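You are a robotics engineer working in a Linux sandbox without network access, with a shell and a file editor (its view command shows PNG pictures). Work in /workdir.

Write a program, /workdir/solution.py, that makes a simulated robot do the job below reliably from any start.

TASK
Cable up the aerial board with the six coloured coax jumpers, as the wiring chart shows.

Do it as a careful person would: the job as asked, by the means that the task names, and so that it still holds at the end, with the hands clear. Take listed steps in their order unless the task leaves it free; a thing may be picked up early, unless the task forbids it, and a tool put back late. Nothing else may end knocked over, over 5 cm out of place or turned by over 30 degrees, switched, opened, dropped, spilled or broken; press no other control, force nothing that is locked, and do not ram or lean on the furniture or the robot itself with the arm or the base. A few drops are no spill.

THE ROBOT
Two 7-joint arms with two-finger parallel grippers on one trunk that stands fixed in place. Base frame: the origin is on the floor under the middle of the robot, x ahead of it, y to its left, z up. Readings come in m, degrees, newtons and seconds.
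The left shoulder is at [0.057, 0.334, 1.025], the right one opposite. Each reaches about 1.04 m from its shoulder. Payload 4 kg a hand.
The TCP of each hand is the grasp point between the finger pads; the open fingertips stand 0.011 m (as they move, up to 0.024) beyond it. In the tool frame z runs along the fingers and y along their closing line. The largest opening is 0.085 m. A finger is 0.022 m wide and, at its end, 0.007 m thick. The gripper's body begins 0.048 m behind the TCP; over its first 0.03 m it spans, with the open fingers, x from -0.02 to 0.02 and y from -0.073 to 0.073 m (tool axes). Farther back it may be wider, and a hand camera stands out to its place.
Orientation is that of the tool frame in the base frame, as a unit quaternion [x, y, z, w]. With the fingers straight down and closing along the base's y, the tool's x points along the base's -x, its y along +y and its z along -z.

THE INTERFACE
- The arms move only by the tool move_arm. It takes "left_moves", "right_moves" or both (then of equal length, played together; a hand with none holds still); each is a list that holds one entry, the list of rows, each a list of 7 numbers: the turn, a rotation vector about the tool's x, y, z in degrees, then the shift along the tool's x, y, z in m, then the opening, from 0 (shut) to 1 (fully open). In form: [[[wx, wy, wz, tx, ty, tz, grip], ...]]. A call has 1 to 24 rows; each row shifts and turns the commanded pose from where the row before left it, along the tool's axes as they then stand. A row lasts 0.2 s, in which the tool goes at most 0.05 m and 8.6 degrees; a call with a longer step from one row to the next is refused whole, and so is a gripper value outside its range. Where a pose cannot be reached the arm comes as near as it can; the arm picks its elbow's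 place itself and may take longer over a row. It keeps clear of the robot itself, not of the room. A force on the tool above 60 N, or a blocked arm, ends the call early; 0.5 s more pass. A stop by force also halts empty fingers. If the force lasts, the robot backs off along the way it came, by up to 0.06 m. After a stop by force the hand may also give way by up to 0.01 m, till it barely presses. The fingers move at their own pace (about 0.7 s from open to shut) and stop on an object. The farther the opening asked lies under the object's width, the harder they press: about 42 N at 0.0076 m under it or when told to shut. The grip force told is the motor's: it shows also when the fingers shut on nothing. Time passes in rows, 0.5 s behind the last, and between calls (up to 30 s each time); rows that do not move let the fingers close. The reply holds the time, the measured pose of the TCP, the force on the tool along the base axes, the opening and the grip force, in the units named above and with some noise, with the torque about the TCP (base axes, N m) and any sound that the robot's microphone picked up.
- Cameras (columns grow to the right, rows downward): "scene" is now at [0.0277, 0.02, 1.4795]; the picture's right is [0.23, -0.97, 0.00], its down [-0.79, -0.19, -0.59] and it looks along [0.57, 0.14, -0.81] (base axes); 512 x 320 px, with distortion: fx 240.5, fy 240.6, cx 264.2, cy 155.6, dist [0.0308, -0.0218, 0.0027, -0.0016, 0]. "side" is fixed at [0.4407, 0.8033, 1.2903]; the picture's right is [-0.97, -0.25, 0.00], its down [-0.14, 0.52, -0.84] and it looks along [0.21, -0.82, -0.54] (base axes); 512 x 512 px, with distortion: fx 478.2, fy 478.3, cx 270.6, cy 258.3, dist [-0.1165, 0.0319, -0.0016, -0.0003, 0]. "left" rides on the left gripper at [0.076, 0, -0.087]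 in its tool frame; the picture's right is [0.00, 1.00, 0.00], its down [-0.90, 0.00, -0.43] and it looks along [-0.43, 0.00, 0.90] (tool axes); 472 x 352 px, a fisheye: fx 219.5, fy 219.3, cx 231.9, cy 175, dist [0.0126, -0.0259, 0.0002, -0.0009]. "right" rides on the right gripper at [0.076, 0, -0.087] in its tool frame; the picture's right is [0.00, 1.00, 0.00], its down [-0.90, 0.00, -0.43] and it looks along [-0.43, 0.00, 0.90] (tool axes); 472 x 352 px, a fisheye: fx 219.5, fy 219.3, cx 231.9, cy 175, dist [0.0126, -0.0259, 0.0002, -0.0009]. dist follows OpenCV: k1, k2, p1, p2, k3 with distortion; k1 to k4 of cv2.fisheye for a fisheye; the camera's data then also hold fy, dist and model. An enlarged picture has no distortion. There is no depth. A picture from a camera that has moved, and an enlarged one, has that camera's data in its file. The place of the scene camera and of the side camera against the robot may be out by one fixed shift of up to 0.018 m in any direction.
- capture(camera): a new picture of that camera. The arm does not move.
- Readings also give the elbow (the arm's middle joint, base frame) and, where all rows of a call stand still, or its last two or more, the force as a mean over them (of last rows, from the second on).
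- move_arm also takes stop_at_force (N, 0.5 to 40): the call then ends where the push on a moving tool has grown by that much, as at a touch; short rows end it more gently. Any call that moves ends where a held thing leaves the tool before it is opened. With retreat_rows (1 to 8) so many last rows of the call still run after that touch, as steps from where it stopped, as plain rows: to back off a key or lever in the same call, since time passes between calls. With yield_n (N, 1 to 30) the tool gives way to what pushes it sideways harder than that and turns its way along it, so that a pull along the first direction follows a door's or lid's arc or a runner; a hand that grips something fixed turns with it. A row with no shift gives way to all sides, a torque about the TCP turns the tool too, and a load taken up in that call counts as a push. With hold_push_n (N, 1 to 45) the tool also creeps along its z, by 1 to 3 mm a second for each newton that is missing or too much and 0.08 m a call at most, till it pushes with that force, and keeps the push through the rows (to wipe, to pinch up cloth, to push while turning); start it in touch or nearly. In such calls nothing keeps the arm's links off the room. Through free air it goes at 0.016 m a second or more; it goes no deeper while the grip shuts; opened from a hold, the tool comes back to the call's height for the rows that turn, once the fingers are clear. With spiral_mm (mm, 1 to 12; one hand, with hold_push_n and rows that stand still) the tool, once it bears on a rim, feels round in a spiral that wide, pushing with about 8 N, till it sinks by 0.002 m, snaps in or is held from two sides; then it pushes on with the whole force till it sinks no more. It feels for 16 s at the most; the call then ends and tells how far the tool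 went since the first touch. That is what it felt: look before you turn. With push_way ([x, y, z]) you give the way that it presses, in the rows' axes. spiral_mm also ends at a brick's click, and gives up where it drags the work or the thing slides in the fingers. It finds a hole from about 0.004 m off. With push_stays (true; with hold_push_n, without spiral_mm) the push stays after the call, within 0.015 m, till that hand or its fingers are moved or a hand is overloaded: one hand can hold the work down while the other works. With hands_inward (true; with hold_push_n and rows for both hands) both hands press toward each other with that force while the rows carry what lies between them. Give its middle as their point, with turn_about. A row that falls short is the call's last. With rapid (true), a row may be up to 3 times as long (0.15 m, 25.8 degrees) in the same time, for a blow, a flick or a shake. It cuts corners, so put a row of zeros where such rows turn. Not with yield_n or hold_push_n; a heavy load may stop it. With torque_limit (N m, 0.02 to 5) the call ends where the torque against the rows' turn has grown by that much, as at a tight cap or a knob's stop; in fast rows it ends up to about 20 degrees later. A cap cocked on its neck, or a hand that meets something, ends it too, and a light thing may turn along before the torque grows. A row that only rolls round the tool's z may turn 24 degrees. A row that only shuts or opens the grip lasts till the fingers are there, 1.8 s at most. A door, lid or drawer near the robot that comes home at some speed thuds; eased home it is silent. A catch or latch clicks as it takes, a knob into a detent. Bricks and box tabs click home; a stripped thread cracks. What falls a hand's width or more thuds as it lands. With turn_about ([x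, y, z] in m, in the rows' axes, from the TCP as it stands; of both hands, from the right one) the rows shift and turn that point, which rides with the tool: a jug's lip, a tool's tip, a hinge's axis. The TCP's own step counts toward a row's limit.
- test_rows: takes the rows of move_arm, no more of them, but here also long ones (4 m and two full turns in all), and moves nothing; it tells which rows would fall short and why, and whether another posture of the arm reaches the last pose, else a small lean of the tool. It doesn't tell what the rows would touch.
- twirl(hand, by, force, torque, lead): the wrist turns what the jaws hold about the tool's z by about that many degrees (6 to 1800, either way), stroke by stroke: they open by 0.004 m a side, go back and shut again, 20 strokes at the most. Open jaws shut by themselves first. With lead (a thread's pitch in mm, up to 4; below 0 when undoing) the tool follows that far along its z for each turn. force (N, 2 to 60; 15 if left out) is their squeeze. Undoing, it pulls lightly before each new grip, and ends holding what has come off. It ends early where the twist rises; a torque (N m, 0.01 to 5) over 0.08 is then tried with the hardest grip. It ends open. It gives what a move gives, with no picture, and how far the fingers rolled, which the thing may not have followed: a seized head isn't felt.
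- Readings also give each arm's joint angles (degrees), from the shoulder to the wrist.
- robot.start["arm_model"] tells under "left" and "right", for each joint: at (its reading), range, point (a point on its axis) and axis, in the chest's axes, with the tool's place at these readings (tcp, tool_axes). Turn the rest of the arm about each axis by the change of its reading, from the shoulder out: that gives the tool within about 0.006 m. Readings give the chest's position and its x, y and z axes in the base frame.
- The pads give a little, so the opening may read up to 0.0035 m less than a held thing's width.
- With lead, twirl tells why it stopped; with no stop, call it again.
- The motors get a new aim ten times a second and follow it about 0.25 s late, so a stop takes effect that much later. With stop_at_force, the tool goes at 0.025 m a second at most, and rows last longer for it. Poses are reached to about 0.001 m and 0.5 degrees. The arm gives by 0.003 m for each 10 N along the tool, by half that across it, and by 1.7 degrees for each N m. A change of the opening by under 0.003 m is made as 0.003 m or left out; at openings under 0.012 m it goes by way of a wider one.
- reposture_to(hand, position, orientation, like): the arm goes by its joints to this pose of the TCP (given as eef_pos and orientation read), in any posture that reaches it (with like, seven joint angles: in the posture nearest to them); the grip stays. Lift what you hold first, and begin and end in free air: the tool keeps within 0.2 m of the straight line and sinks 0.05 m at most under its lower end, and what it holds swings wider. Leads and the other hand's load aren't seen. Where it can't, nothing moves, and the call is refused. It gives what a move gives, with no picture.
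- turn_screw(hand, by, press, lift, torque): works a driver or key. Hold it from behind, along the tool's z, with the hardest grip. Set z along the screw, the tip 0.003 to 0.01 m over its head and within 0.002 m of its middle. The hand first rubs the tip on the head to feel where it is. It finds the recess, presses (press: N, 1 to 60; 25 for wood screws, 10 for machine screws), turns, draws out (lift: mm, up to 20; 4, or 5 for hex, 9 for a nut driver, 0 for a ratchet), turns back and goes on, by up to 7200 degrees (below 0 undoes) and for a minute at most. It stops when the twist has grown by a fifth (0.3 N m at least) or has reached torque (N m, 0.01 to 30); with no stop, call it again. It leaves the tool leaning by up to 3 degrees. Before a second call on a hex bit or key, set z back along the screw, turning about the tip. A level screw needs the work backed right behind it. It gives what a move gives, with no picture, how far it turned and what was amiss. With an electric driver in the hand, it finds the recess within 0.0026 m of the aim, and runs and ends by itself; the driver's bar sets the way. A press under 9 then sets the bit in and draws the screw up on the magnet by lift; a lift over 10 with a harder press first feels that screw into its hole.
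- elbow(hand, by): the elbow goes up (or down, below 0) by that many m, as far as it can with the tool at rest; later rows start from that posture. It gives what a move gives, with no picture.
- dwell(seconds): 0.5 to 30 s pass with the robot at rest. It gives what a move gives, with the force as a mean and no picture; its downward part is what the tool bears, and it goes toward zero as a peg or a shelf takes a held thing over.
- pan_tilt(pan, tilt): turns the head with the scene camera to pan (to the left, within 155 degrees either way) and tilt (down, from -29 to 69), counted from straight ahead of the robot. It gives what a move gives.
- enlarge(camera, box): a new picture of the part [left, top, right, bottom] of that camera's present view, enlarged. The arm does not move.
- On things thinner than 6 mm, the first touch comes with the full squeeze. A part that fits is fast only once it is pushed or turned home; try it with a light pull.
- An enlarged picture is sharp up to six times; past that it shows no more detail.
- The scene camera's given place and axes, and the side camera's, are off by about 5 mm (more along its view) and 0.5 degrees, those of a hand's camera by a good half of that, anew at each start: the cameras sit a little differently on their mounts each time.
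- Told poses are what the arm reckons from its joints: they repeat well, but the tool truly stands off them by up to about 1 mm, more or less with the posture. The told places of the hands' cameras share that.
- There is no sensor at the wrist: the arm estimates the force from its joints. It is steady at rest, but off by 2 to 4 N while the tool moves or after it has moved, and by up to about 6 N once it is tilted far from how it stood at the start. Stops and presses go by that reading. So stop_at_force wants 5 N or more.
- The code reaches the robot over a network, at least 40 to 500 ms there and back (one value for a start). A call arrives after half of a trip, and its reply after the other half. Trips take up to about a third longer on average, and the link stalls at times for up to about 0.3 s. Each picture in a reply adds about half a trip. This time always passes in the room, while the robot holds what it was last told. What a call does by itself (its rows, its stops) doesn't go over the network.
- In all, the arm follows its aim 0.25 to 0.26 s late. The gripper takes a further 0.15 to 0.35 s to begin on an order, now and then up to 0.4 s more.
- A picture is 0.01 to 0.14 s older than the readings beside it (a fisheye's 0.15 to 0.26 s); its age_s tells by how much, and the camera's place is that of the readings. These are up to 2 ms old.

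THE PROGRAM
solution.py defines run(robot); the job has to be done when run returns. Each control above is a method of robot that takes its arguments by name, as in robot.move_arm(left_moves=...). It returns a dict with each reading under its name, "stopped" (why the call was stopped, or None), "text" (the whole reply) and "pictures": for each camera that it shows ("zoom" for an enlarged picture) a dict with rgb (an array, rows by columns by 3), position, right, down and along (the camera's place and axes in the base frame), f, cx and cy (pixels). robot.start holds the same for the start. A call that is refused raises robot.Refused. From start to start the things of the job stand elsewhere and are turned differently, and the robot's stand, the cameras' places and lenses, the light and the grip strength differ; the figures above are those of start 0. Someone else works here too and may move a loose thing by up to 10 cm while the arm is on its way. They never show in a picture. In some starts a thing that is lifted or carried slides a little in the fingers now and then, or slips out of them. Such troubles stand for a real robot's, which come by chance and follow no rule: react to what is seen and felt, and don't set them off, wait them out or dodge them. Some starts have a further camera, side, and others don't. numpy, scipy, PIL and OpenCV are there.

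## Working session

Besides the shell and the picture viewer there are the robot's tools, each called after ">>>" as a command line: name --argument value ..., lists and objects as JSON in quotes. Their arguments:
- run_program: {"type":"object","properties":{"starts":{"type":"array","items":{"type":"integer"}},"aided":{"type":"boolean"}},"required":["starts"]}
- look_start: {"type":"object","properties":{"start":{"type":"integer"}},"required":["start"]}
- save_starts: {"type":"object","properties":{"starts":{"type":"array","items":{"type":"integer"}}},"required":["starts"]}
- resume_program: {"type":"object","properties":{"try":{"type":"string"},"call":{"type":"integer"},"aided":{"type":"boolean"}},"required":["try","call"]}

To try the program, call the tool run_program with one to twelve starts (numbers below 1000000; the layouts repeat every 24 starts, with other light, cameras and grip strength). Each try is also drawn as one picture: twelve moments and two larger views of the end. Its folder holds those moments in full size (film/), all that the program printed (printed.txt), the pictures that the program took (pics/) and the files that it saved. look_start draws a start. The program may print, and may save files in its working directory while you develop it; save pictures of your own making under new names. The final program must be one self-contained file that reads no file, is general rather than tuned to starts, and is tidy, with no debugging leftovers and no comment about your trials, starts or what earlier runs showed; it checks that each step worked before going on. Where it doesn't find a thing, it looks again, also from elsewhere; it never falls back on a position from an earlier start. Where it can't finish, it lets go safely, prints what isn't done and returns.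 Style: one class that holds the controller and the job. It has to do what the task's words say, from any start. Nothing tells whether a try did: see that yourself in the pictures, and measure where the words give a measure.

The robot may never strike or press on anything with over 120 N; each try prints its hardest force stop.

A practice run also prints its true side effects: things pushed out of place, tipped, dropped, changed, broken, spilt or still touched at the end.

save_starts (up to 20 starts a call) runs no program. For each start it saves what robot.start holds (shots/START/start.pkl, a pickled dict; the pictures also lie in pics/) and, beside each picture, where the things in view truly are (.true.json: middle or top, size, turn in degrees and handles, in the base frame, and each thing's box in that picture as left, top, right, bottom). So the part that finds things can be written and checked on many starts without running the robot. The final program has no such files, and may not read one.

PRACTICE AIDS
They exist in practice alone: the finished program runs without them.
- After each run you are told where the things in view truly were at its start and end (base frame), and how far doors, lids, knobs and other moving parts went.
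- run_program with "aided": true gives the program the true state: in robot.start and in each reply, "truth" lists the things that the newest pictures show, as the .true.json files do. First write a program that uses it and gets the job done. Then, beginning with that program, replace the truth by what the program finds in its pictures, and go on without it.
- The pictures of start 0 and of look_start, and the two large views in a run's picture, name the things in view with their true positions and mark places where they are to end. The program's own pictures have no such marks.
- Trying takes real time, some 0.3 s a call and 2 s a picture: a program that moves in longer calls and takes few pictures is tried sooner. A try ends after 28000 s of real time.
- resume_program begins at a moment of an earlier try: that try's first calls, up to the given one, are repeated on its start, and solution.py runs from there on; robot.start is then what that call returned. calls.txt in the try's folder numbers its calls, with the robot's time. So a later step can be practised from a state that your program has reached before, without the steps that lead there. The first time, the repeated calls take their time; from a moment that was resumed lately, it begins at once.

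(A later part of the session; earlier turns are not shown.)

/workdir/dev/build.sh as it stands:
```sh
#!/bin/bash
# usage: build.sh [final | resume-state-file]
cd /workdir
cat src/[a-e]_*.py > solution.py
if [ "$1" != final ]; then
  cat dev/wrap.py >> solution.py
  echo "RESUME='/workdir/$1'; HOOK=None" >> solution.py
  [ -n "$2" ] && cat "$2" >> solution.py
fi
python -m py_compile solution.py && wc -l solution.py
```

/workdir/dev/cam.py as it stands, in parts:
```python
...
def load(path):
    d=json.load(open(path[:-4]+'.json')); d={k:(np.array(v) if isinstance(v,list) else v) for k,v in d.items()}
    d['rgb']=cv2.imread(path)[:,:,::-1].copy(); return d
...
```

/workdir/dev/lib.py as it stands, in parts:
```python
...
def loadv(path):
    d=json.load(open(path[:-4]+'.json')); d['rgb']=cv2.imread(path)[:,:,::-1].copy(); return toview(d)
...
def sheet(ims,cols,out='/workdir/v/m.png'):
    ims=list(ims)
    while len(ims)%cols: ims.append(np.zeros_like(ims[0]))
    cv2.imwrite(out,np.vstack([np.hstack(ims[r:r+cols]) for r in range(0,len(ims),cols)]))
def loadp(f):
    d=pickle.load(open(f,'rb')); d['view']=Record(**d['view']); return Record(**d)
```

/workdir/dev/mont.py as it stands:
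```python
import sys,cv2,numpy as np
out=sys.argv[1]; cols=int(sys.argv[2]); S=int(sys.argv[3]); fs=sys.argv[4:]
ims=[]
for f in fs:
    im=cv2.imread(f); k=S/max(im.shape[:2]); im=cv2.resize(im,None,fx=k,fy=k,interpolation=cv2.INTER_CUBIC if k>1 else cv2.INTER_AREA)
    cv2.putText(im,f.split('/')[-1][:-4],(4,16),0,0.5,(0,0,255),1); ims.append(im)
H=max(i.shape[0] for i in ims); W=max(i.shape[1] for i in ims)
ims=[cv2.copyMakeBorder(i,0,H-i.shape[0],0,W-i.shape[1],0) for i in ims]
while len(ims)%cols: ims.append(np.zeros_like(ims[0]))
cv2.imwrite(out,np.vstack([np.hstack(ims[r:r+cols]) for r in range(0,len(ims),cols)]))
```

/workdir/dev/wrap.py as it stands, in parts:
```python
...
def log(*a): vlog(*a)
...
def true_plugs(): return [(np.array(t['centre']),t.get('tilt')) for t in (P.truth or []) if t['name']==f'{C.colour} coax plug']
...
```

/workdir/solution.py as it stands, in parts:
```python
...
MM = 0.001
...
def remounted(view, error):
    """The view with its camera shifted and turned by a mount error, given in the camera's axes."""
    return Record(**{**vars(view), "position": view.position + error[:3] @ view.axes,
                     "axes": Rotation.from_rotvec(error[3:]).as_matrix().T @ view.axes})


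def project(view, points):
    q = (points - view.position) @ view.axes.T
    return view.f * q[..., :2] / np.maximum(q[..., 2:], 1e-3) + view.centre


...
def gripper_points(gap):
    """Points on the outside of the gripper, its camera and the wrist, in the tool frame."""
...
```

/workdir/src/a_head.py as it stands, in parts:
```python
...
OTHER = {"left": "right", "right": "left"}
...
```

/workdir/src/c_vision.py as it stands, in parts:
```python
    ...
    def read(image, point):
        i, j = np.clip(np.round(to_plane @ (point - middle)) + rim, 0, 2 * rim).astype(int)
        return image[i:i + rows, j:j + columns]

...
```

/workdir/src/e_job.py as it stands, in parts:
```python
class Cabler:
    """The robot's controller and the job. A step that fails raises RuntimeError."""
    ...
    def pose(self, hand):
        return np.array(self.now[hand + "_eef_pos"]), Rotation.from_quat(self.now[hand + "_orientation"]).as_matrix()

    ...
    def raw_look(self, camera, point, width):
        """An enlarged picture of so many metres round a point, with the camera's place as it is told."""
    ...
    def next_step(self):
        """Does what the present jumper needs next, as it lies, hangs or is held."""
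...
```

```bash
cd /workdir && ls runs/014_start4 | head -100; cat runs/014_start4/printed.txt | tail -30; tail -60 runs/014_start4/log.txt | cut -c1-220
```

```text
calls.txt
film
film.png
log.txt
o_0091_blue_held.jpg
o_0104_blue_held.jpg
o_0138_yellow_lying.jpg
o_0148_yellow_hang.jpg
o_0150_yellow_hang.jpg
o_0152_yellow_hang.jpg
o_0153_yellow_hang.jpg
o_0156_yellow_held.jpg
o_0164_yellow_hang.jpg
o_0166_yellow_hang.jpg
o_0169_yellow_held.jpg
o_0179_yellow_hang.jpg
o_0181_yellow_hang.jpg
o_0183_yellow_hang.jpg
o_0186_yellow_held.jpg
pics
printed.txt
s_0084.pkl
s_0100.pkl
s_0124.pkl
s_0143.pkl
s_0156.pkl
s_0160.pkl
s_0169.pkl
s_0175.pkl
s_0186.pkl
solution.py
v_0089.pkl
v_0091.pkl
v_0102.pkl
v_0104.pkl
v_0129.pkl
v_0130.pkl
v_0131.pkl
v_0132.pkl
v_0133.pkl
v_0134.pkl
v_0138.pkl
v_0148.pkl
v_0150.pkl
v_0152.pkl
v_0153.pkl
v_0156.pkl
v_0164.pkl
v_0166.pkl
v_0169.pkl
v_0179.pkl
v_0181.pkl
v_0183.pkl
v_0186.pkl
     ~~~~~^^
  File "solution.py", line 982, in run
    self.next_step()
    ~~~~~~~~~~~~~~^^
  File "solution.py", line 1032, in g
    r=f(self,*a,**k)
  File "solution.py", line 970, in next_step
    self.hand_over(max(loose, key=lambda hand: self.held_plug(hand).middle[2]))
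    ~~~~~~~~~~~~~~^^^^^^^^^^^^^^^^^^^^^^^^^^^^^^^^^^^^^^^^^^^^^^^^^^^^^^^^^^^^^
  File "solution.py", line 1032, in g
    r=f(self,*a,**k)
  File "solution.py", line 867, in hand_over
    self.move({keeper: (top[0] - 0.06 * UP, top[1]),
    ~~~~~~~~~^^^^^^^^^^^^^^^^^^^^^^^^^^^^^^^^^^^^^^^
               giver: pose_for(kept + 0.12 * apart, axes, self.held[giver].middle)}, speed=0.1)
               ^^^^^^^^^^^^^^^^^^^^^^^^^^^^^^^^^^^^^^^^^^^^^^^^^^^^^^^^^^^^^^^^^^^^^^^^^^^^^^^^
  File "solution.py", line 546, in move
    raise RuntimeError("a hand fell short of its goal")
RuntimeError: a hand fell short of its goal

end: calls 189 clock 335.8 seated 2
164 297   hanging [0.6288 0.0421 0.9881] [-0.2297  0.1868 -0.9552] 17 0.54 err [-0.2 -0.9  0.1] tilt 13
165 300    move left 6 [0.6319, 0.0716, 1.0407] [   7.   41.   -4.   57.  -30.   79. -112.] [-0.9, -1.4, 0.1] 0.0604
166 300   hanging [0.6287 0.043  0.9889] [-0.2165  0.1145 -0.9695] 14 0.68 err [-0.3  0.   0.9] tilt 13
167 302    move left 4 [0.6302, 0.0513, 1.0081] [   6.   42.   -7.   63.  -34.   72. -107.] [-0.6, -1.3, -0.5] 0.0604
168 304    move left 3 [0.6302, 0.0515, 1.008] [   6.   42.   -7.   63.  -34.   72. -107.] [-0.6, -1.4, -0.6] 0.014
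169 304   held left [ 5.   0.1 30.1] ang 48.3 False score 0.48 tilt 16 err [ 0.2 -1.7 -0.9] tilt 13
169 304 == step yellow {'left': False, 'right': True} 2
169 304 hand_over left
170 308    move left 9 [0.6837, 0.097, 1.1569] [   4.   58.   -6.    2.  -35.  112. -129.] [-1.5, -2.4, -1.1] 0.014
170 308    move right 9 [0.5921, -0.0021, 1.0957] [ 20.  28. -36.  77.  48.  62. 116.] [1.2, 1.2, 3.7] 0.0136
171 308    move left 1 [0.6836, 0.0971, 1.158] [   4.   59.   -6.    1.  -35.  112. -130.] [-2.2, -2.2, -0.6] 0.014
171 308    move right 1 [0.5921, -0.0024, 1.0949] [ 20.  28. -36.  77.  48.  61. 116.] [1.1, 0.5, 3.5] 0.0136
172 309    move left 1 [0.6835, 0.0979, 1.1585] [   4.   58.   -6.    1.  -35.  112. -130.] [-1.7, -3.0, -1.0] 0.014
172 309    move right 1 [0.5919, -0.0028, 1.0957] [ 20.  28. -36.  76.  47.  63. 117.] [1.2, 0.6, 1.3] 0.0136
173 311    move left 5 [0.665, 0.0765, 1.0735] [   5.   46.   -4.   44.  -34.   87. -113.] [-0.7, -1.8, -0.5] 0.014
173 311    move right 5 [0.5909, -0.0023, 1.1547] [ 21.  27. -37.  67.  45.  71. 123.] [1.8, 0.5, 0.8] 0.0136
174 313    move left 3 [0.6651, 0.0766, 1.0737] [   5.   46.   -4.   44.  -34.   87. -113.] [-0.6, -1.9, -0.6] 0.0604
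175 315    move left 4 [0.6689, 0.177, 1.1034] [  -4.   46.   -4.   38.  -34.   97. -109.] [-1.1, -2.8, -1.1] 0.0604
175 315 == step yellow {'left': None, 'right': True} 2
175 315 take_hanging left
176 316    move left 3 [0.6691, 0.1767, 1.1036] [  -4.   46.   -4.   37.  -34.   98. -109.] [-0.6, -3.6, -1.6] 0.0604
177 319    reposture left [0.595 0.157 1.047] [-12.  29. -13.  85. -43.  64. -82.] [-13.  30. -12.  85. -44.  64. -81.]
178 321    move left 4 [0.6036, 0.1184, 1.0371] [ -8.  31. -12.  84. -43.  61. -84.] [-1.3, -1.2, -1.0] 0.0604
179 321   hanging [0.622 0.033 0.976] [-0.3267  0.2002 -0.9237] 23 0.5 err [ 1. -3. -1.] tilt 17
180 324    move left 7 [0.6299, 0.0608, 1.0288] [   8.   46.   -4.   50.  -30.   86. -117.] [-1.7, -1.1, -0.3] 0.0604
181 324   hanging [0.6227 0.0355 0.9768] [-0.2957  0.1136 -0.9485] 18 0.66 err [-0.3 -0.5 -0.2] tilt 16
182 326    move left 3 [0.629, 0.0685, 1.0271] [   4.   43.   -6.   57.  -34.   80. -112.] [-1.5, -1.9, -1.2] 0.0604
183 326   hanging [0.6243 0.0362 0.9767] [-0.2856  0.1324 -0.9491] 18 0.67 err [0.3 0.2 0.7] tilt 16
184 328    move left 4 [0.6274, 0.0446, 0.9947] [   7.   45.   -6.   60.  -33.   75. -111.] [-1.6, -1.4, 1.4] 0.0604
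185 330    move left 3 [0.6272, 0.0448, 0.9951] [   7.   45.   -6.   61.  -33.   74. -110.] [-0.4, -1.9, -1.0] 0.0136
186 330   held left [ 0.4  0.1 25.8] ang 46.2 False score 0.58 tilt 19 err [ 0.3 -2.1 -0.9] tilt 16
186 330 == step yellow {'left': False, 'right': True} 2
186 330 hand_over left
187 334    move left 10 [0.6797, 0.0875, 1.1316] [   5.   61.   -6.    1.  -35.  113. -131.] [-1.0, -1.5, -1.5] 0.0136
187 334    move right 10 [0.5922, -0.0021, 1.1023] [ 20.  28. -36.  76.  47.  62. 118.] [-0.7, 0.7, 3.5] 0.0136
188 335    move left 2 [0.6794, 0.0878, 1.1337] [   5.   60.   -6.    1.  -35.  113. -131.] [-0.5, -1.4, 0.3] 0.0136
188 335    move right 2 [0.5923, -0.0024, 1.0989] [ 20.  28. -36.  76.  47.  62. 117.] [-0.1, 0.1, 3.3] 0.0136
189 336    move left 2 [0.6794, 0.0888, 1.1354] [   5.   60.   -6.    1.  -35.  113. -131.] [-0.5, -2.1, -0.9] 0.0136
189 336    move right 2 [0.5922, -0.0024, 1.0968] [ 20.  28. -36.  76.  47.  62. 117.] [0.9, 1.0, 4.6] 0.0136
189 336      ~~~~~^^
  File "solution.py", line 982, in run
    self.next_step()
    ~~~~~~~~~~~~~~^^
  File "solution.py", line 1032, in g
    r=f(self,*a,**k)
  File "solution.py", line 970, in next_step
    self.hand_over(max(loose, key=lambda hand: self.held_plug(hand).middle[2]))
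    ~~~~~~~~~~~~~~^^^^^^^^^^^^^^^^^^^^^^^^^^^^^^^^^^^^^^^^^^^^^^^^^^^^^^^^^^^^^
  File "solution.py", line 1032, in g
    r=f(self,*a,**k)
  File "solution.py", line 867, in hand_over
    self.move({keeper: (top[0] - 0.06 * UP, top[1]),
    ~~~~~~~~~^^^^^^^^^^^^^^^^^^^^^^^^^^^^^^^^^^^^^^^
               giver: pose_for(kept + 0.12 * apart, axes, self.held[giver].middle)}, speed=0.1)
               ^^^^^^^^^^^^^^^^^^^^^^^^^^^^^^^^^^^^^^^^^^^^^^^^^^^^^^^^^^^^^^^^^^^^^^^^^^^^^^^^
  File "solution.py", line 546, in move
    raise RuntimeError("a hand fell short of its goal")
RuntimeError: a hand fell short of its goal

189 336 end: calls 189 clock 335.8 seated 2
```

View /workdir/runs/014_start4/film.png

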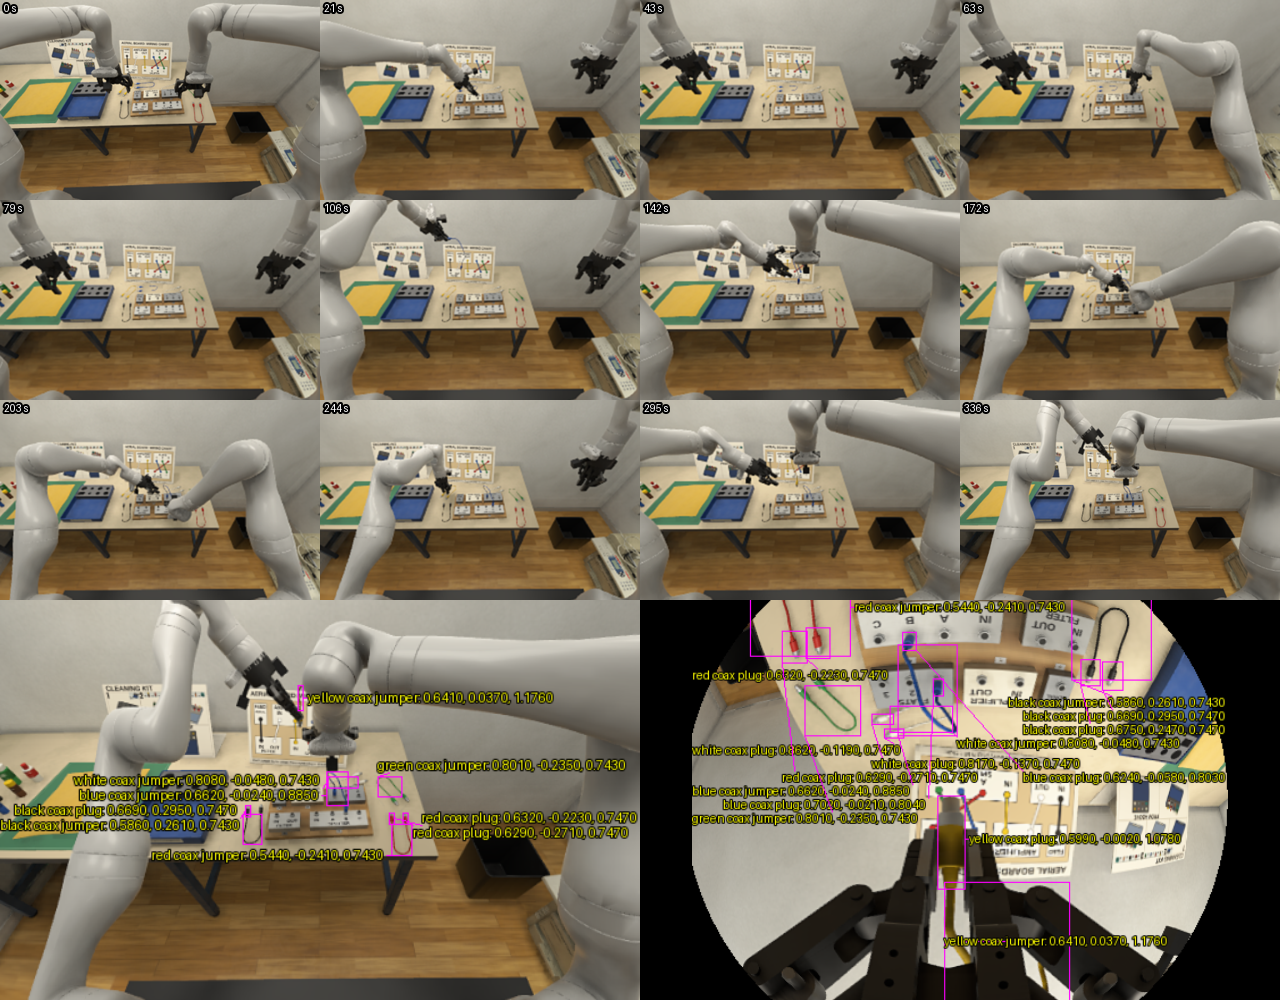

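```bash
cd /workdir && grep -E "held|hanging|press|==" runs/013_start4/log.txt runs/014_start4/log.txt | cut -d: -f2- | cut -c1-170; cd runs/014_start4; python ../../dev/mont.py /workdir/v/m.png 3 420 o_0164* o_0166* o_0169* o_0179* o_0183* o_0186* o_0153* o_0156* o_0091*
```

```text
38 74 == step blue {'left': None, 'right': None} 0
53 106 == step blue {'left': False, 'right': None} 0
53 106 take_hanging right
58 121   hanging [ 0.6887 -0.0468  0.9403] [-0.0938  0.1834 -0.9786] 12 0.59 err [27.7 -2.8 -9.7] tilt 10
60 124   hanging [ 0.6715 -0.0408  0.9486] [-0.104   0.1403 -0.9846] 10 0.7 err [ 6.5  1.2 -2.4] tilt 9
62 126   hanging [ 0.6659 -0.0419  0.9497] [ 0.0047  0.1655 -0.9862] 10 0.68 err [ 2.9  1.1 -0.3] tilt 10
64 128   hanging [ 0.6691 -0.042   0.9478] [-0.0138  0.1642 -0.9863] 9 0.74 err [ 6.1  1.  -2.2] tilt 10
65 128   hanging [ 0.6691 -0.0419  0.9479] [-0.0086  0.164  -0.9864] 9 0.76 err [ 6.1  1.1 -2.1] tilt 10
69 135   held right [ 8.8  0.8 14.1] ang 44.4 True score 0.48 tilt 10 err [0.6 0.  0.2] tilt 11
69 135 == step blue {'left': False, 'right': True} 0
73 144 == step blue {'left': None, 'right': True} 0
73 144 take_hanging left
77 156   hanging [0.6352 0.0347 0.9887] [-0.0205  0.1355 -0.9906] 8 0.54 err [ 0.2 -2.3 -0.3] tilt 7
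79 158   hanging [0.6351 0.0332 0.9864] [-0.046   0.2273 -0.9727] 13 0.63 err [ 0.1 -3.8 -2.6] tilt 7
81 161   hanging [0.6352 0.0343 0.9874] [-0.0316  0.1795 -0.9832] 11 0.62 err [ 0.2 -2.7 -1.6] tilt 7
84 165   held left [ 7.7  0.2 23.9] ang 46.0 True score 0.45 tilt 12 err [ 0.6 -1.4 -0.3] tilt 7
84 165 == step blue {'left': True, 'right': True} 0
91 175   held left [ 7.8 -0.1 22.4] ang 43.0 True score 0.32 tilt 3 err [ 0.5 -0.8  0.5] tilt 4
95 180   press 0.0125 left 7.4 [-3.2, -0.3, 8.3] mouth [ 0.6 -0.8  0. ] off [-0.2  0.1]
100 186   press 0.0125 left 7.5 [-4.4, -0.1, 8.1] mouth [ 0.6 -0.8  0. ] off [-0. -1.]
105 193   press 0.0125 left 9.5 [-4.0, -1.1, 10.9] mouth [ 0.6 -0.8  0. ] off [0.2 1.6]
110 199   press 0.0125 left 9.5 [-5.7, 1.6, 12.1] mouth [ 0.6 -0.8  0. ] off [ 2.1 -0.5]
115 205   press 0.0125 left 8.7 [-1.0, -4.0, 7.1] mouth [ 0.6 -0.8  0. ] off [ 0.3 -1.8]
120 211   press 0.0125 left 7.3 [-4.5, 0.9, 7.7] mouth [ 0.6 -0.8  0. ] off [ 0.8 -2.3]
123 215   press 0.0125 left 9.6 [-4.6, 0.3, 11.2] mouth [ 0.6 -0.8  0. ] off [-0.1  3.7]
84 165 == step blue {'left': True, 'right': True} 0
91 175   held left [ 7.2  0.2 24.4] ang 46.0 True score 0.34 tilt 0 err [ 0.2 -1.9  0.4] tilt 4
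95 180   press 0.0125 left 6.7 [-3.2, -1.1, 7.7] mouth [ 0.4 -0.6  0. ] off [ 0.2 -0.5]
96 182   press 0.005 left 4.8 [-4.4, -0.3, 11.7] mouth [ 0.4 -0.6  0. ] off [ 0.5 -0.6]
97 183   press 0.011 left -0.7 [-5.7, -0.5, 18.4] mouth [ 0.4 -0.6  0. ] off [ 1.1 -2.2]
100 189 == step blue {'left': None, 'right': True} 1
104 192   held right [ 8.4  0.9 14.7] ang 48.5 True score 0.43 tilt 4 err [0.9 0.4 0.3] tilt 3
108 198   press 0.0125 left 8.7 [-3.3, -1.5, 16.3] mouth [1.2 0.  0. ] off [0.6 0.4]
109 199   press 0.005 left 8.5 [-6.3, -3.1, 23.4] mouth [1.2 0.  0. ] off [0.6 0.5]
114 205   press 0.0125 left 9.0 [-5.7, -2.6, 16.1] mouth [1.2 0.  0. ] off [2.4 0.6]
119 211   press 0.0125 left 6.2 [-2.4, -1.1, 11.8] mouth [1.2 0.  0. ] off [-2.1  0. ]
120 212   press 0.005 left 4.7 [-3.7, -2.0, 17.3] mouth [1.2 0.  0. ] off [-2.1  0.2]
121 214   press 0.011 left -0.8 [-4.9, -2.2, 24.9] mouth [1.2 0.  0. ] off [0.1 0.4]
124 219 == step yellow {'left': None, 'right': None} 2
143 255 == step yellow {'left': False, 'right': None} 2
143 255 take_hanging right
148 266   hanging [ 0.6854 -0.0404  0.9471] [-0.1176  0.1665 -0.979 ] 12 0.61 err [21.4 -1.4 -6.9] tilt 8
150 269   hanging [ 0.6653 -0.0378  0.9549] [-0.0205  0.1332 -0.9909] 8 0.75 err [-0.7  0.2 -0.1] tilt 8
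152 271   hanging [ 0.6672 -0.0359  0.9549] [ 0.0117  0.1463 -0.9892] 8 0.74 err [0.2 0.1 0.9] tilt 9
153 271   hanging [ 0.6676 -0.0358  0.9547] [ 0.0008  0.1454 -0.9894] 8 0.74 err [0.6 0.2 0.7] tilt 9
156 276   held right [ 4.3  0.9 20.3] ang 47.4 True score 0.62 tilt 9 err [ 1.1  0.7 -0. ] tilt 9
156 276 == step yellow {'left': False, 'right': True} 2
160 285 == step yellow {'left': None, 'right': True} 2
160 285 take_hanging left
164 297   hanging [0.6288 0.0421 0.9881] [-0.2297  0.1868 -0.9552] 17 0.54 err [-0.2 -0.9  0.1] tilt 13
166 300   hanging [0.6287 0.043  0.9889] [-0.2165  0.1145 -0.9695] 14 0.68 err [-0.3  0.   0.9] tilt 13
169 304   held left [ 5.   0.1 30.1] ang 48.3 False score 0.48 tilt 16 err [ 0.2 -1.7 -0.9] tilt 13
169 304 == step yellow {'left': False, 'right': True} 2
175 315 == step yellow {'left': None, 'right': True} 2
175 315 take_hanging left
179 321   hanging [0.622 0.033 0.976] [-0.3267  0.2002 -0.9237] 23 0.5 err [ 1. -3. -1.] tilt 17
181 324   hanging [0.6227 0.0355 0.9768] [-0.2957  0.1136 -0.9485] 18 0.66 err [-0.3 -0.5 -0.2] tilt 16
183 326   hanging [0.6243 0.0362 0.9767] [-0.2856  0.1324 -0.9491] 18 0.67 err [0.3 0.2 0.7] tilt 16
186 330   held left [ 0.4  0.1 25.8] ang 46.2 False score 0.58 tilt 19 err [ 0.3 -2.1 -0.9] tilt 16
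186 330 == step yellow {'left': False, 'right': True} 2
    self.hand_over(max(loose, key=lambda hand: self.held_plug(hand).middle[2]))
               giver: pose_for(kept + 0.12 * apart, axes, self.held[giver].middle)}, speed=0.1)
```

View /workdir/v/m.png

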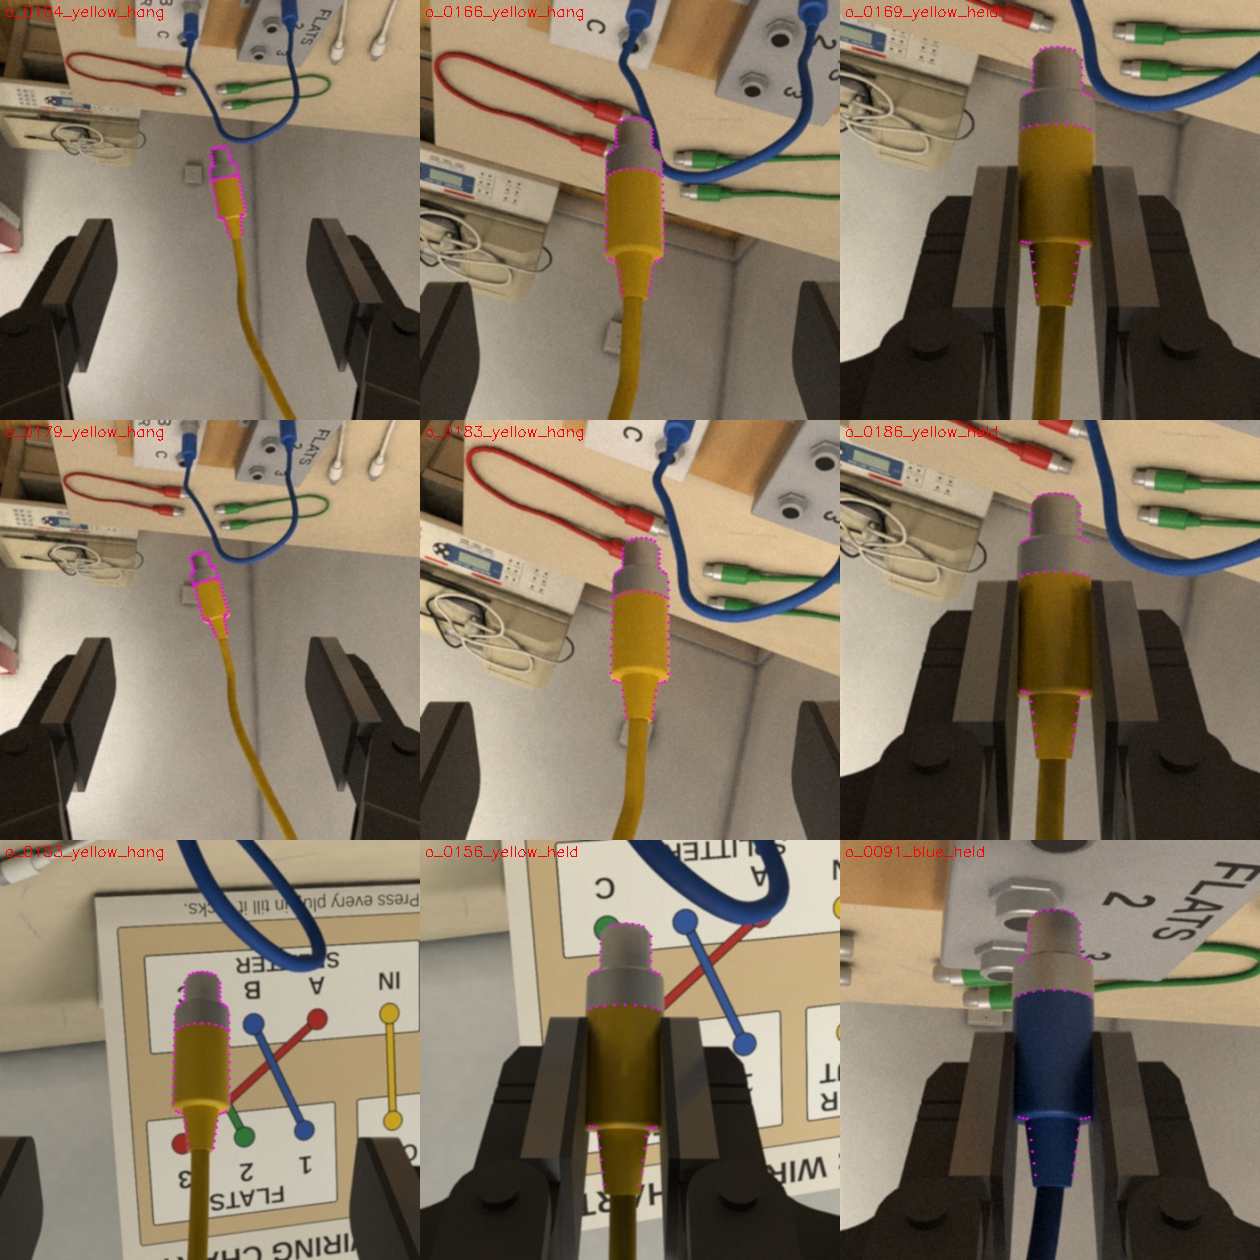

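```bash
cd /workdir && cat > dev/t1.py <<'E'
exec(open('/workdir/dev/lib.py').read())
for run,a,b,h in (('014_start4',166,169,'left'),('014_start4',183,186,'left'),('014_start4',153,156,'right'),('013_start4',81,84,'left'),('013_start4',65,69,'right')):
    A=loadp(f'runs/{run}/v_{a:04d}.pkl'); B=loadp(f'runs/{run}/v_{b:04d}.pkl')
    p,R=B.pose[h]
    ta=min(A.truth,key=lambda t:np.linalg.norm(t[0]-p)); tb=min(B.truth,key=lambda t:np.linalg.norm(t[0]-p))
    print(a,h,'before',ta,R.T@(ta[0]-p)*1000,'after',tb,R.T@(tb[0]-p)*1000, 'z',R[:,2],'y',R[:,1])
    o=OTHER[h]; print('   other',A.pose[o][0],B.pose[o][0])
E
python dev/t1.py; ls runs/014_start4/film
```

```text
166 left before (array([0.629, 0.043, 0.988]), 13) [ 5.249  0.805 21.107] after (array([0.628, 0.039, 0.982]), 13) [ 5.898  0.115 28.325] z [-0.021 -0.602 -0.798] y [ 0.956  0.221 -0.191]
   other [ 0.592 -0.002  1.155] [ 0.592 -0.002  1.155]
183 left before (array([0.624, 0.036, 0.976]), 16) [ 4.547 -0.264 20.778] after (array([0.625, 0.032, 0.975]), 16) [ 1.66   0.022 23.873] z [-0.07  -0.59  -0.804] y [ 0.942  0.226 -0.248]
   other [ 0.591 -0.003  1.155] [ 0.591 -0.003  1.155]
153 right before (array([ 0.667, -0.036,  0.954]), 9) [ 4.909 -0.751 19.284] after (array([ 0.667, -0.035,  0.954]), 9) [ 4.981  0.237 19.418] z [ 0.711  0.134 -0.69 ] y [-0.046  0.988  0.145]
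   other [0.615 0.041 1.162] [0.615 0.041 1.162]
81 left before (array([0.635, 0.037, 0.989]), 7) [ 6.194  0.201 17.331] after (array([0.635, 0.036, 0.983]), 7) [ 8.775 -0.048 22.834] z [ 0.126 -0.55  -0.825] y [0.977 0.215 0.006]
   other [ 0.599 -0.003  1.152] [ 0.599 -0.003  1.152]
65 right before (array([ 0.663, -0.043,  0.95 ]), 10) [ 7.758 -1.219 14.907] after (array([ 0.661, -0.041,  0.95 ]), 11) [ 9.351  0.841 13.804] z [ 0.702  0.15  -0.696] y [-0.045  0.985  0.167]
   other [0.613 0.047 1.182] [0.613 0.047 1.182]
00_0s.png
01_21s.png
02_43s.png
03_63s.png
04_79s.png
05_106s.png
06_142s.png
07_172s.png
08_203s.png
09_244s.png
10_295s.png
11_336s.png
```

```bash
cd /workdir && python -c "
import cv2
a=cv2.imread('runs/014_start4/film/10_295s.png'); print(a.shape)
b=cv2.imread('runs/014_start4/film/11_336s.png')
h,w=a.shape[:2]
f=lambda a: cv2.resize(a[int(h*.05):int(h*.6),int(w*.3):int(w*.65)],None,fx=3.4*512/w,fy=3.4*512/w,interpolation=cv2.INTER_CUBIC)
import numpy as np
cv2.imwrite('v/m.png',np.hstack([f(a),f(b)]))"; ls runs/014_start4/pics | head -50; cat start0/pics/000_side.json | head -30
```

```text
(400, 640, 3)
106_zoom.json
106_zoom.png
112_zoom.json
112_zoom.png
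114_zoom.json
114_zoom.png
126_zoom.json
126_zoom.png
129_zoom.json
129_zoom.png
157_zoom.json
157_zoom.png
158_zoom.json
158_zoom.png
159_zoom.json
159_zoom.png
160_zoom.json
160_zoom.png
161_zoom.json
161_zoom.png
162_zoom.json
162_zoom.png
167_zoom.json
167_zoom.png
178_zoom.json
178_zoom.png
180_zoom.json
180_zoom.png
182_zoom.json
182_zoom.png
183_zoom.json
183_zoom.png
187_zoom.json
187_zoom.png
196_zoom.json
196_zoom.png
198_zoom.json
198_zoom.png
201_zoom.json
201_zoom.png
212_zoom.json
212_zoom.png
214_zoom.json
214_zoom.png
216_zoom.json
216_zoom.png
220_zoom.json
220_zoom.png
{"position": [0.4407, 0.8033, 1.2903], "right": [-0.9671, -0.2545, 0.0], "down": [-0.1363, 0.5179, -0.8445], "along": [0.2149, -0.8167, -0.5356], "f": 478.2, "cx": 270.6, "cy": 258.3, "fy": 478.3, "dist": [-0.1165, 0.0319, -0.0016, -0.0003, 0], "model": "radial", "age_s": 0.046}
```

View /workdir/v/m.png

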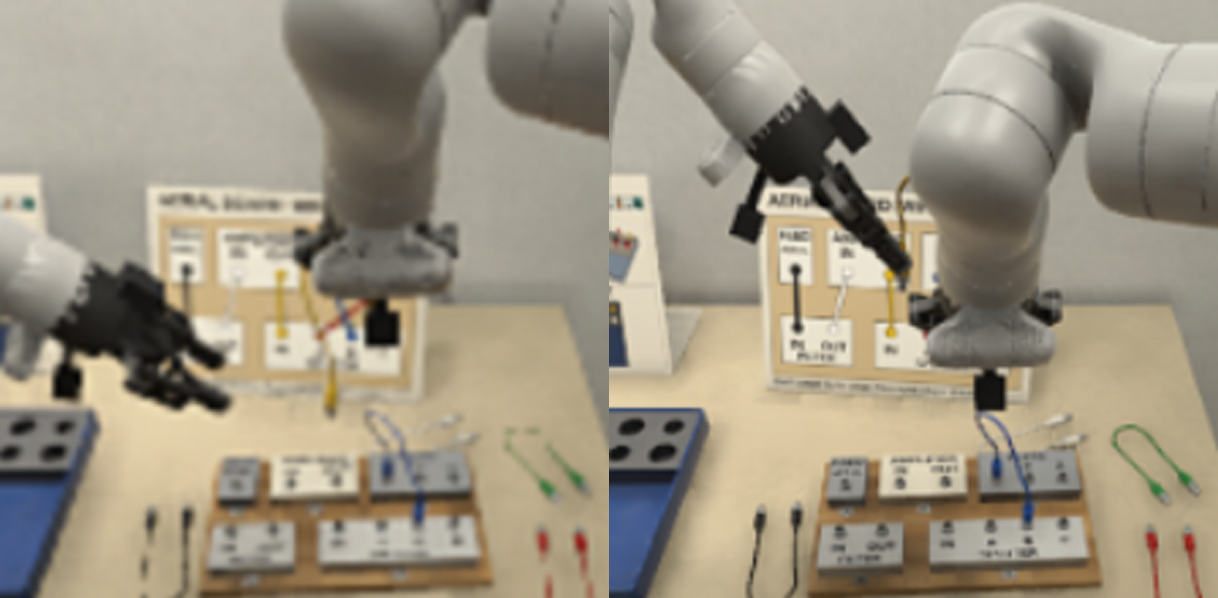

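```bash
cd /workdir && cat > dev/hook1.py <<'E'
def HOOK(C):
    def shots(tag):
        log(tag,true_plugs())
        for cam,pt,w in (('scene',np.array([0.63,0.06,1.08]),0.4),('right',np.array([0.63,0.05,1.03]),0.25)):
            v=C.raw_look(cam,pt,w); cv2.imwrite('z_%s_%s.jpg'%(tag,cam),v.rgb[:,:,::-1])
        try:
            v=C.robot.enlarge(camera='side',box=[150,60,400,310])['pictures']['zoom']; cv2.imwrite('z_%s_side.jpg'%tag,v['rgb'][:,:,::-1])
        except Exception as e: log('no side',e)
        log(tag,true_plugs())
    f=Cabler.take
    def take(self,hand,plug):
        shots('a'); f(self,hand,plug); shots('b')
    Cabler.take=take
    C.next_step()
E
dev/build.sh runs/014_start4/s_0160.pkl dev/hook1.py; sed -n 155,165p runs/014_start4/calls.txt | cut -c1-150
```

```text
1087 solution.py
155 276.5 s move_arm
156 276.7 s enlarge
157 279.3 s move_arm
158 281.1 s move_arm
159 283.0 s move_arm
160 284.7 s move_arm
161 286.1 s move_arm
162 295.5 s reposture_to
163 297.0 s move_arm
164 297.3 s enlarge
165 299.9 s move_arm
```

>>> resume_program --try "014_start4" --call 160 --aided true

```text
start 4: the program ran to its end; ended at 307 s after 15 calls; force stops 0; side effects: yellow jumper a is still touched; yellow jumper b is still touched; yellow jumper is still touched; picture: runs/015_start4/film.png
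truly, at the start (base frame, m): black coax jumper middle [0.586, 0.261, 0.743]; black coax plug middle [0.669, 0.295, 0.747], turned -76.0 degrees; black coax plug middle [0.675, 0.247, 0.747], turned 94.0 degrees; white coax jumper middle [0.807, -0.048, 0.743]; white coax plug middle [0.862, -0.119, 0.747], turned 21.0 degrees; white coax plug middle [0.817, -0.137, 0.747], turned 22.0 degrees; yellow coax jumper middle [0.837, 0.269, 0.743]; yellow coax plug middle [0.748, 0.283, 0.747], turned -117.0 degrees; yellow coax plug middle [0.769, 0.327, 0.747], turned -117.0 degrees; red coax jumper middle [0.544, -0.241, 0.743]; red coax plug middle [0.632, -0.223, 0.747], turned -92.0 degrees; red coax plug middle [0.629, -0.271, 0.747], turned -93.0 degrees; blue coax jumper middle [0.854, 0.114, 0.743]; blue coax plug middle [0.818, 0.196, 0.747], turned 12.0 degrees; blue coax plug middle [0.866, 0.203, 0.747], turned 10.0 degrees; green coax jumper middle [0.801, -0.235, 0.743]
truly, at the end (base frame, m): black coax jumper middle [0.586, 0.261, 0.743]; black coax plug middle [0.669, 0.295, 0.747], turned -76.0 degrees; black coax plug middle [0.675, 0.247, 0.747], turned 94.0 degrees; white coax jumper middle [0.808, -0.048, 0.743]; white coax plug middle [0.862, -0.119, 0.747], turned 21.0 degrees; white coax plug middle [0.817, -0.137, 0.747], turned 22.0 degrees; yellow coax jumper middle [0.639, 0.038, 1.112]; yellow coax plug middle [0.629, 0.036, 0.98], turned 154.0 degrees; yellow coax plug middle [0.599, -0.002, 1.136], turned 166.0 degrees; red coax jumper middle [0.544, -0.241, 0.743]; red coax plug middle [0.632, -0.223, 0.747], turned -92.0 degrees; red coax plug middle [0.629, -0.271, 0.747], turned -93.0 degrees; blue coax jumper middle [0.662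, -0.024, 0.885]; blue coax plug middle [0.702, -0.021, 0.804], turned 153.0 degrees; blue coax plug middle [0.624, -0.058, 0.803], turned 159.0 degrees; green coax jumper middle [0.801, -0.235, 0.743]
end: calls 175 clock 305.7 seated 2
```

```bash
cd /workdir/runs/015_start4 && grep -v "   move" log.txt | cut -c1-200; ls z_*; python ../../dev/mont.py /workdir/v/m.png 3 500 z_a_* z_b_*
```

```text
160 285 == step yellow {'left': None, 'right': True} 2
160 285 take_hanging left
162 296    reposture left [0.595 0.157 1.047] [-12.  29. -13.  85. -43.  64. -82.] [-12.  30. -12.  85. -43.  65. -81.]
164 297   hanging [0.6288 0.0418 0.9879] [-0.2403  0.213  -0.947 ] 19 0.53 err [-0.2 -1.2 -0.1] tilt 13
166 300   hanging [0.6287 0.0422 0.988 ] [-0.214  0.145 -0.966] 15 0.64 err [-0.3 -0.8 -0. ] tilt 13
167 302 a [(array([0.627, 0.038, 0.98 ]), 14), (array([ 0.599, -0.002,  1.136]), 8)]
170 302 a [(array([0.628, 0.036, 0.98 ]), 13), (array([ 0.599, -0.002,  1.136]), 8)]
171 306 b [(array([0.629, 0.036, 0.98 ]), 13), (array([ 0.599, -0.002,  1.136]), 8)]
174 306 b [(array([0.629, 0.036, 0.98 ]), 13), (array([ 0.599, -0.002,  1.136]), 8)]
175 306   held left [ 2.7  0.  32.2] ang 48.7 False score 0.48 tilt 17 err [-0.  -2.3 -0.5] tilt 13
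175 306 end: calls 175 clock 305.7 seated 2
z_a_right.jpg
z_a_scene.jpg
z_a_side.jpg
z_b_right.jpg
z_b_scene.jpg
z_b_side.jpg
```

View /workdir/v/m.png

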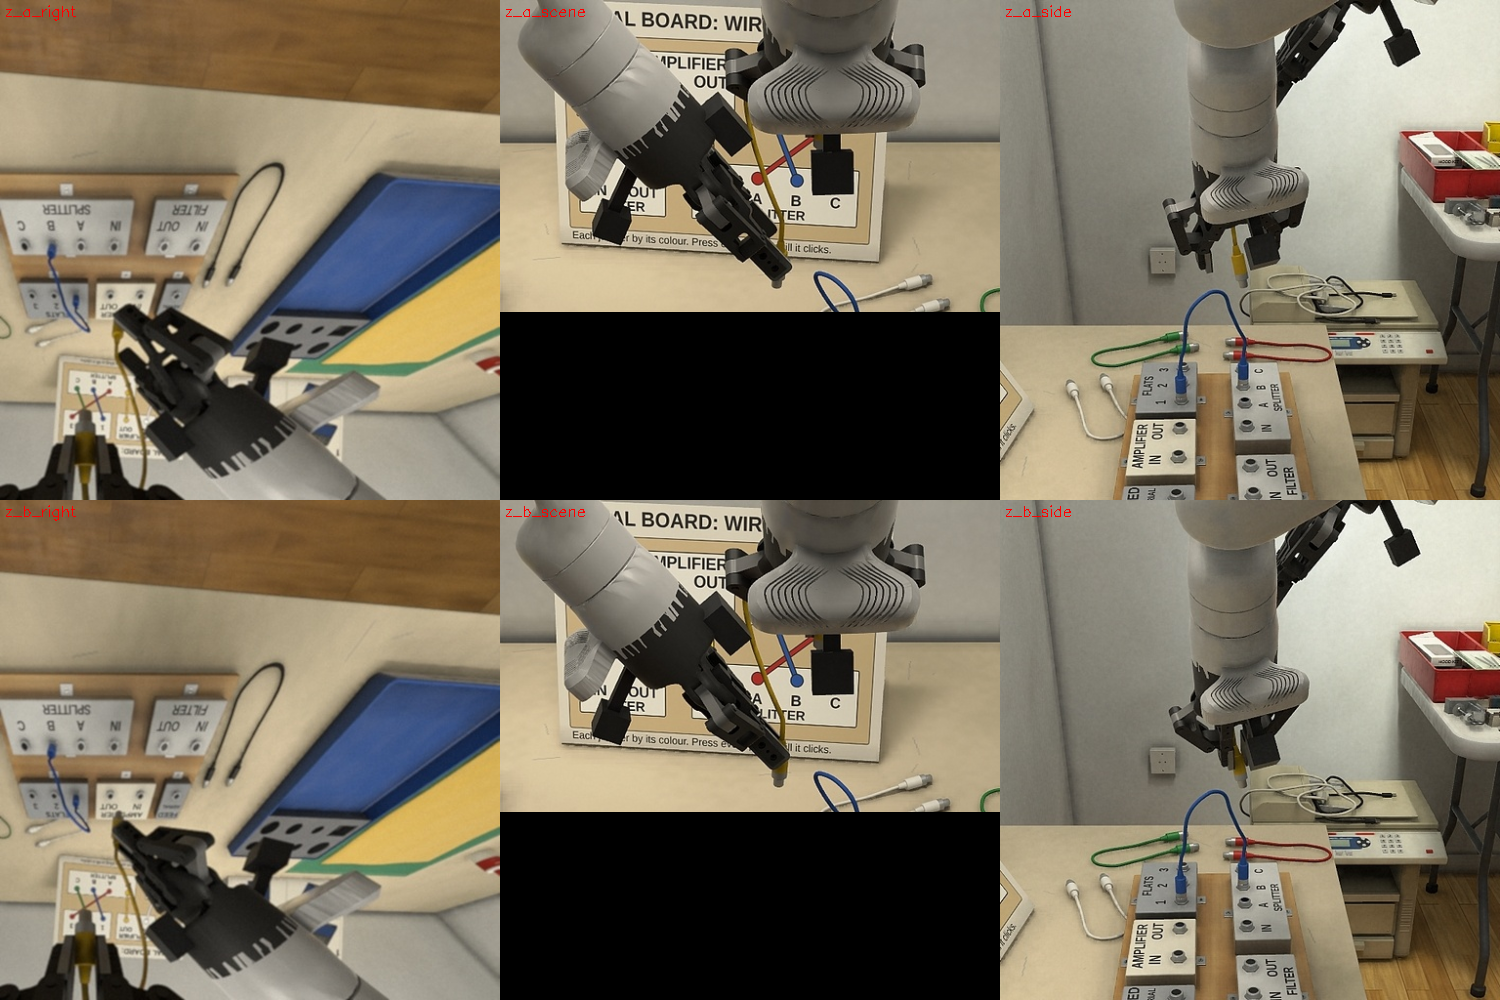

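```bash
cd /workdir && grep -l spiral runs/*/solution.py | head; ls runs/015_start4/pics; cat > dev/t2.py <<'E'
exec(open('/workdir/dev/lib.py').read())
B=loadp('runs/015_start4/v_0175.pkl'); p,R=B.pose['left']
S,_=None,None
import re
fs=sorted(glob.glob('runs/015_start4/pics/*_zoom.png'))[-4:-1]
class U(pickle.Unpickler):
    pass
d,n=pickle.load(open('runs/014_start4/s_0160.pkl','rb'))
ims=[]
for f,cam in zip(fs,('scene','right')):
    v=remounted(loadv(f),d['mount_error'][cam]); k=900/v.rgb.shape[1]
    im=cv2.resize(v.rgb[:,:,::-1],None,fx=k,fy=k,interpolation=cv2.INTER_CUBIC)
    for q in gripper_points(0.014):
        u=project(v,p+R@q)*k; cv2.circle(im,(int(u[0]),int(u[1])),3,(0,255,0),-1)
    for q in itertools.product((-35,-55),(-15,15),(-60,-100)):
        u=project(v,p+R@np.array(q)*MM)*k; cv2.circle(im,(int(u[0]),int(u[1])),3,(0,0,255),-1)
    o=np.zeros((900,900,3),np.uint8); o[:im.shape[0]]=im; ims.append(o)
sheet(ims,2)
E
python dev/t2.py
```

```text
198_zoom.json
198_zoom.png
200_zoom.json
200_zoom.png
202_zoom.json
202_zoom.png
203_zoom.json
203_zoom.png
204_zoom.json
204_zoom.png
206_zoom.json
206_zoom.png
207_zoom.json
207_zoom.png
208_zoom.json
208_zoom.png
209_zoom.json
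209_zoom.png
```

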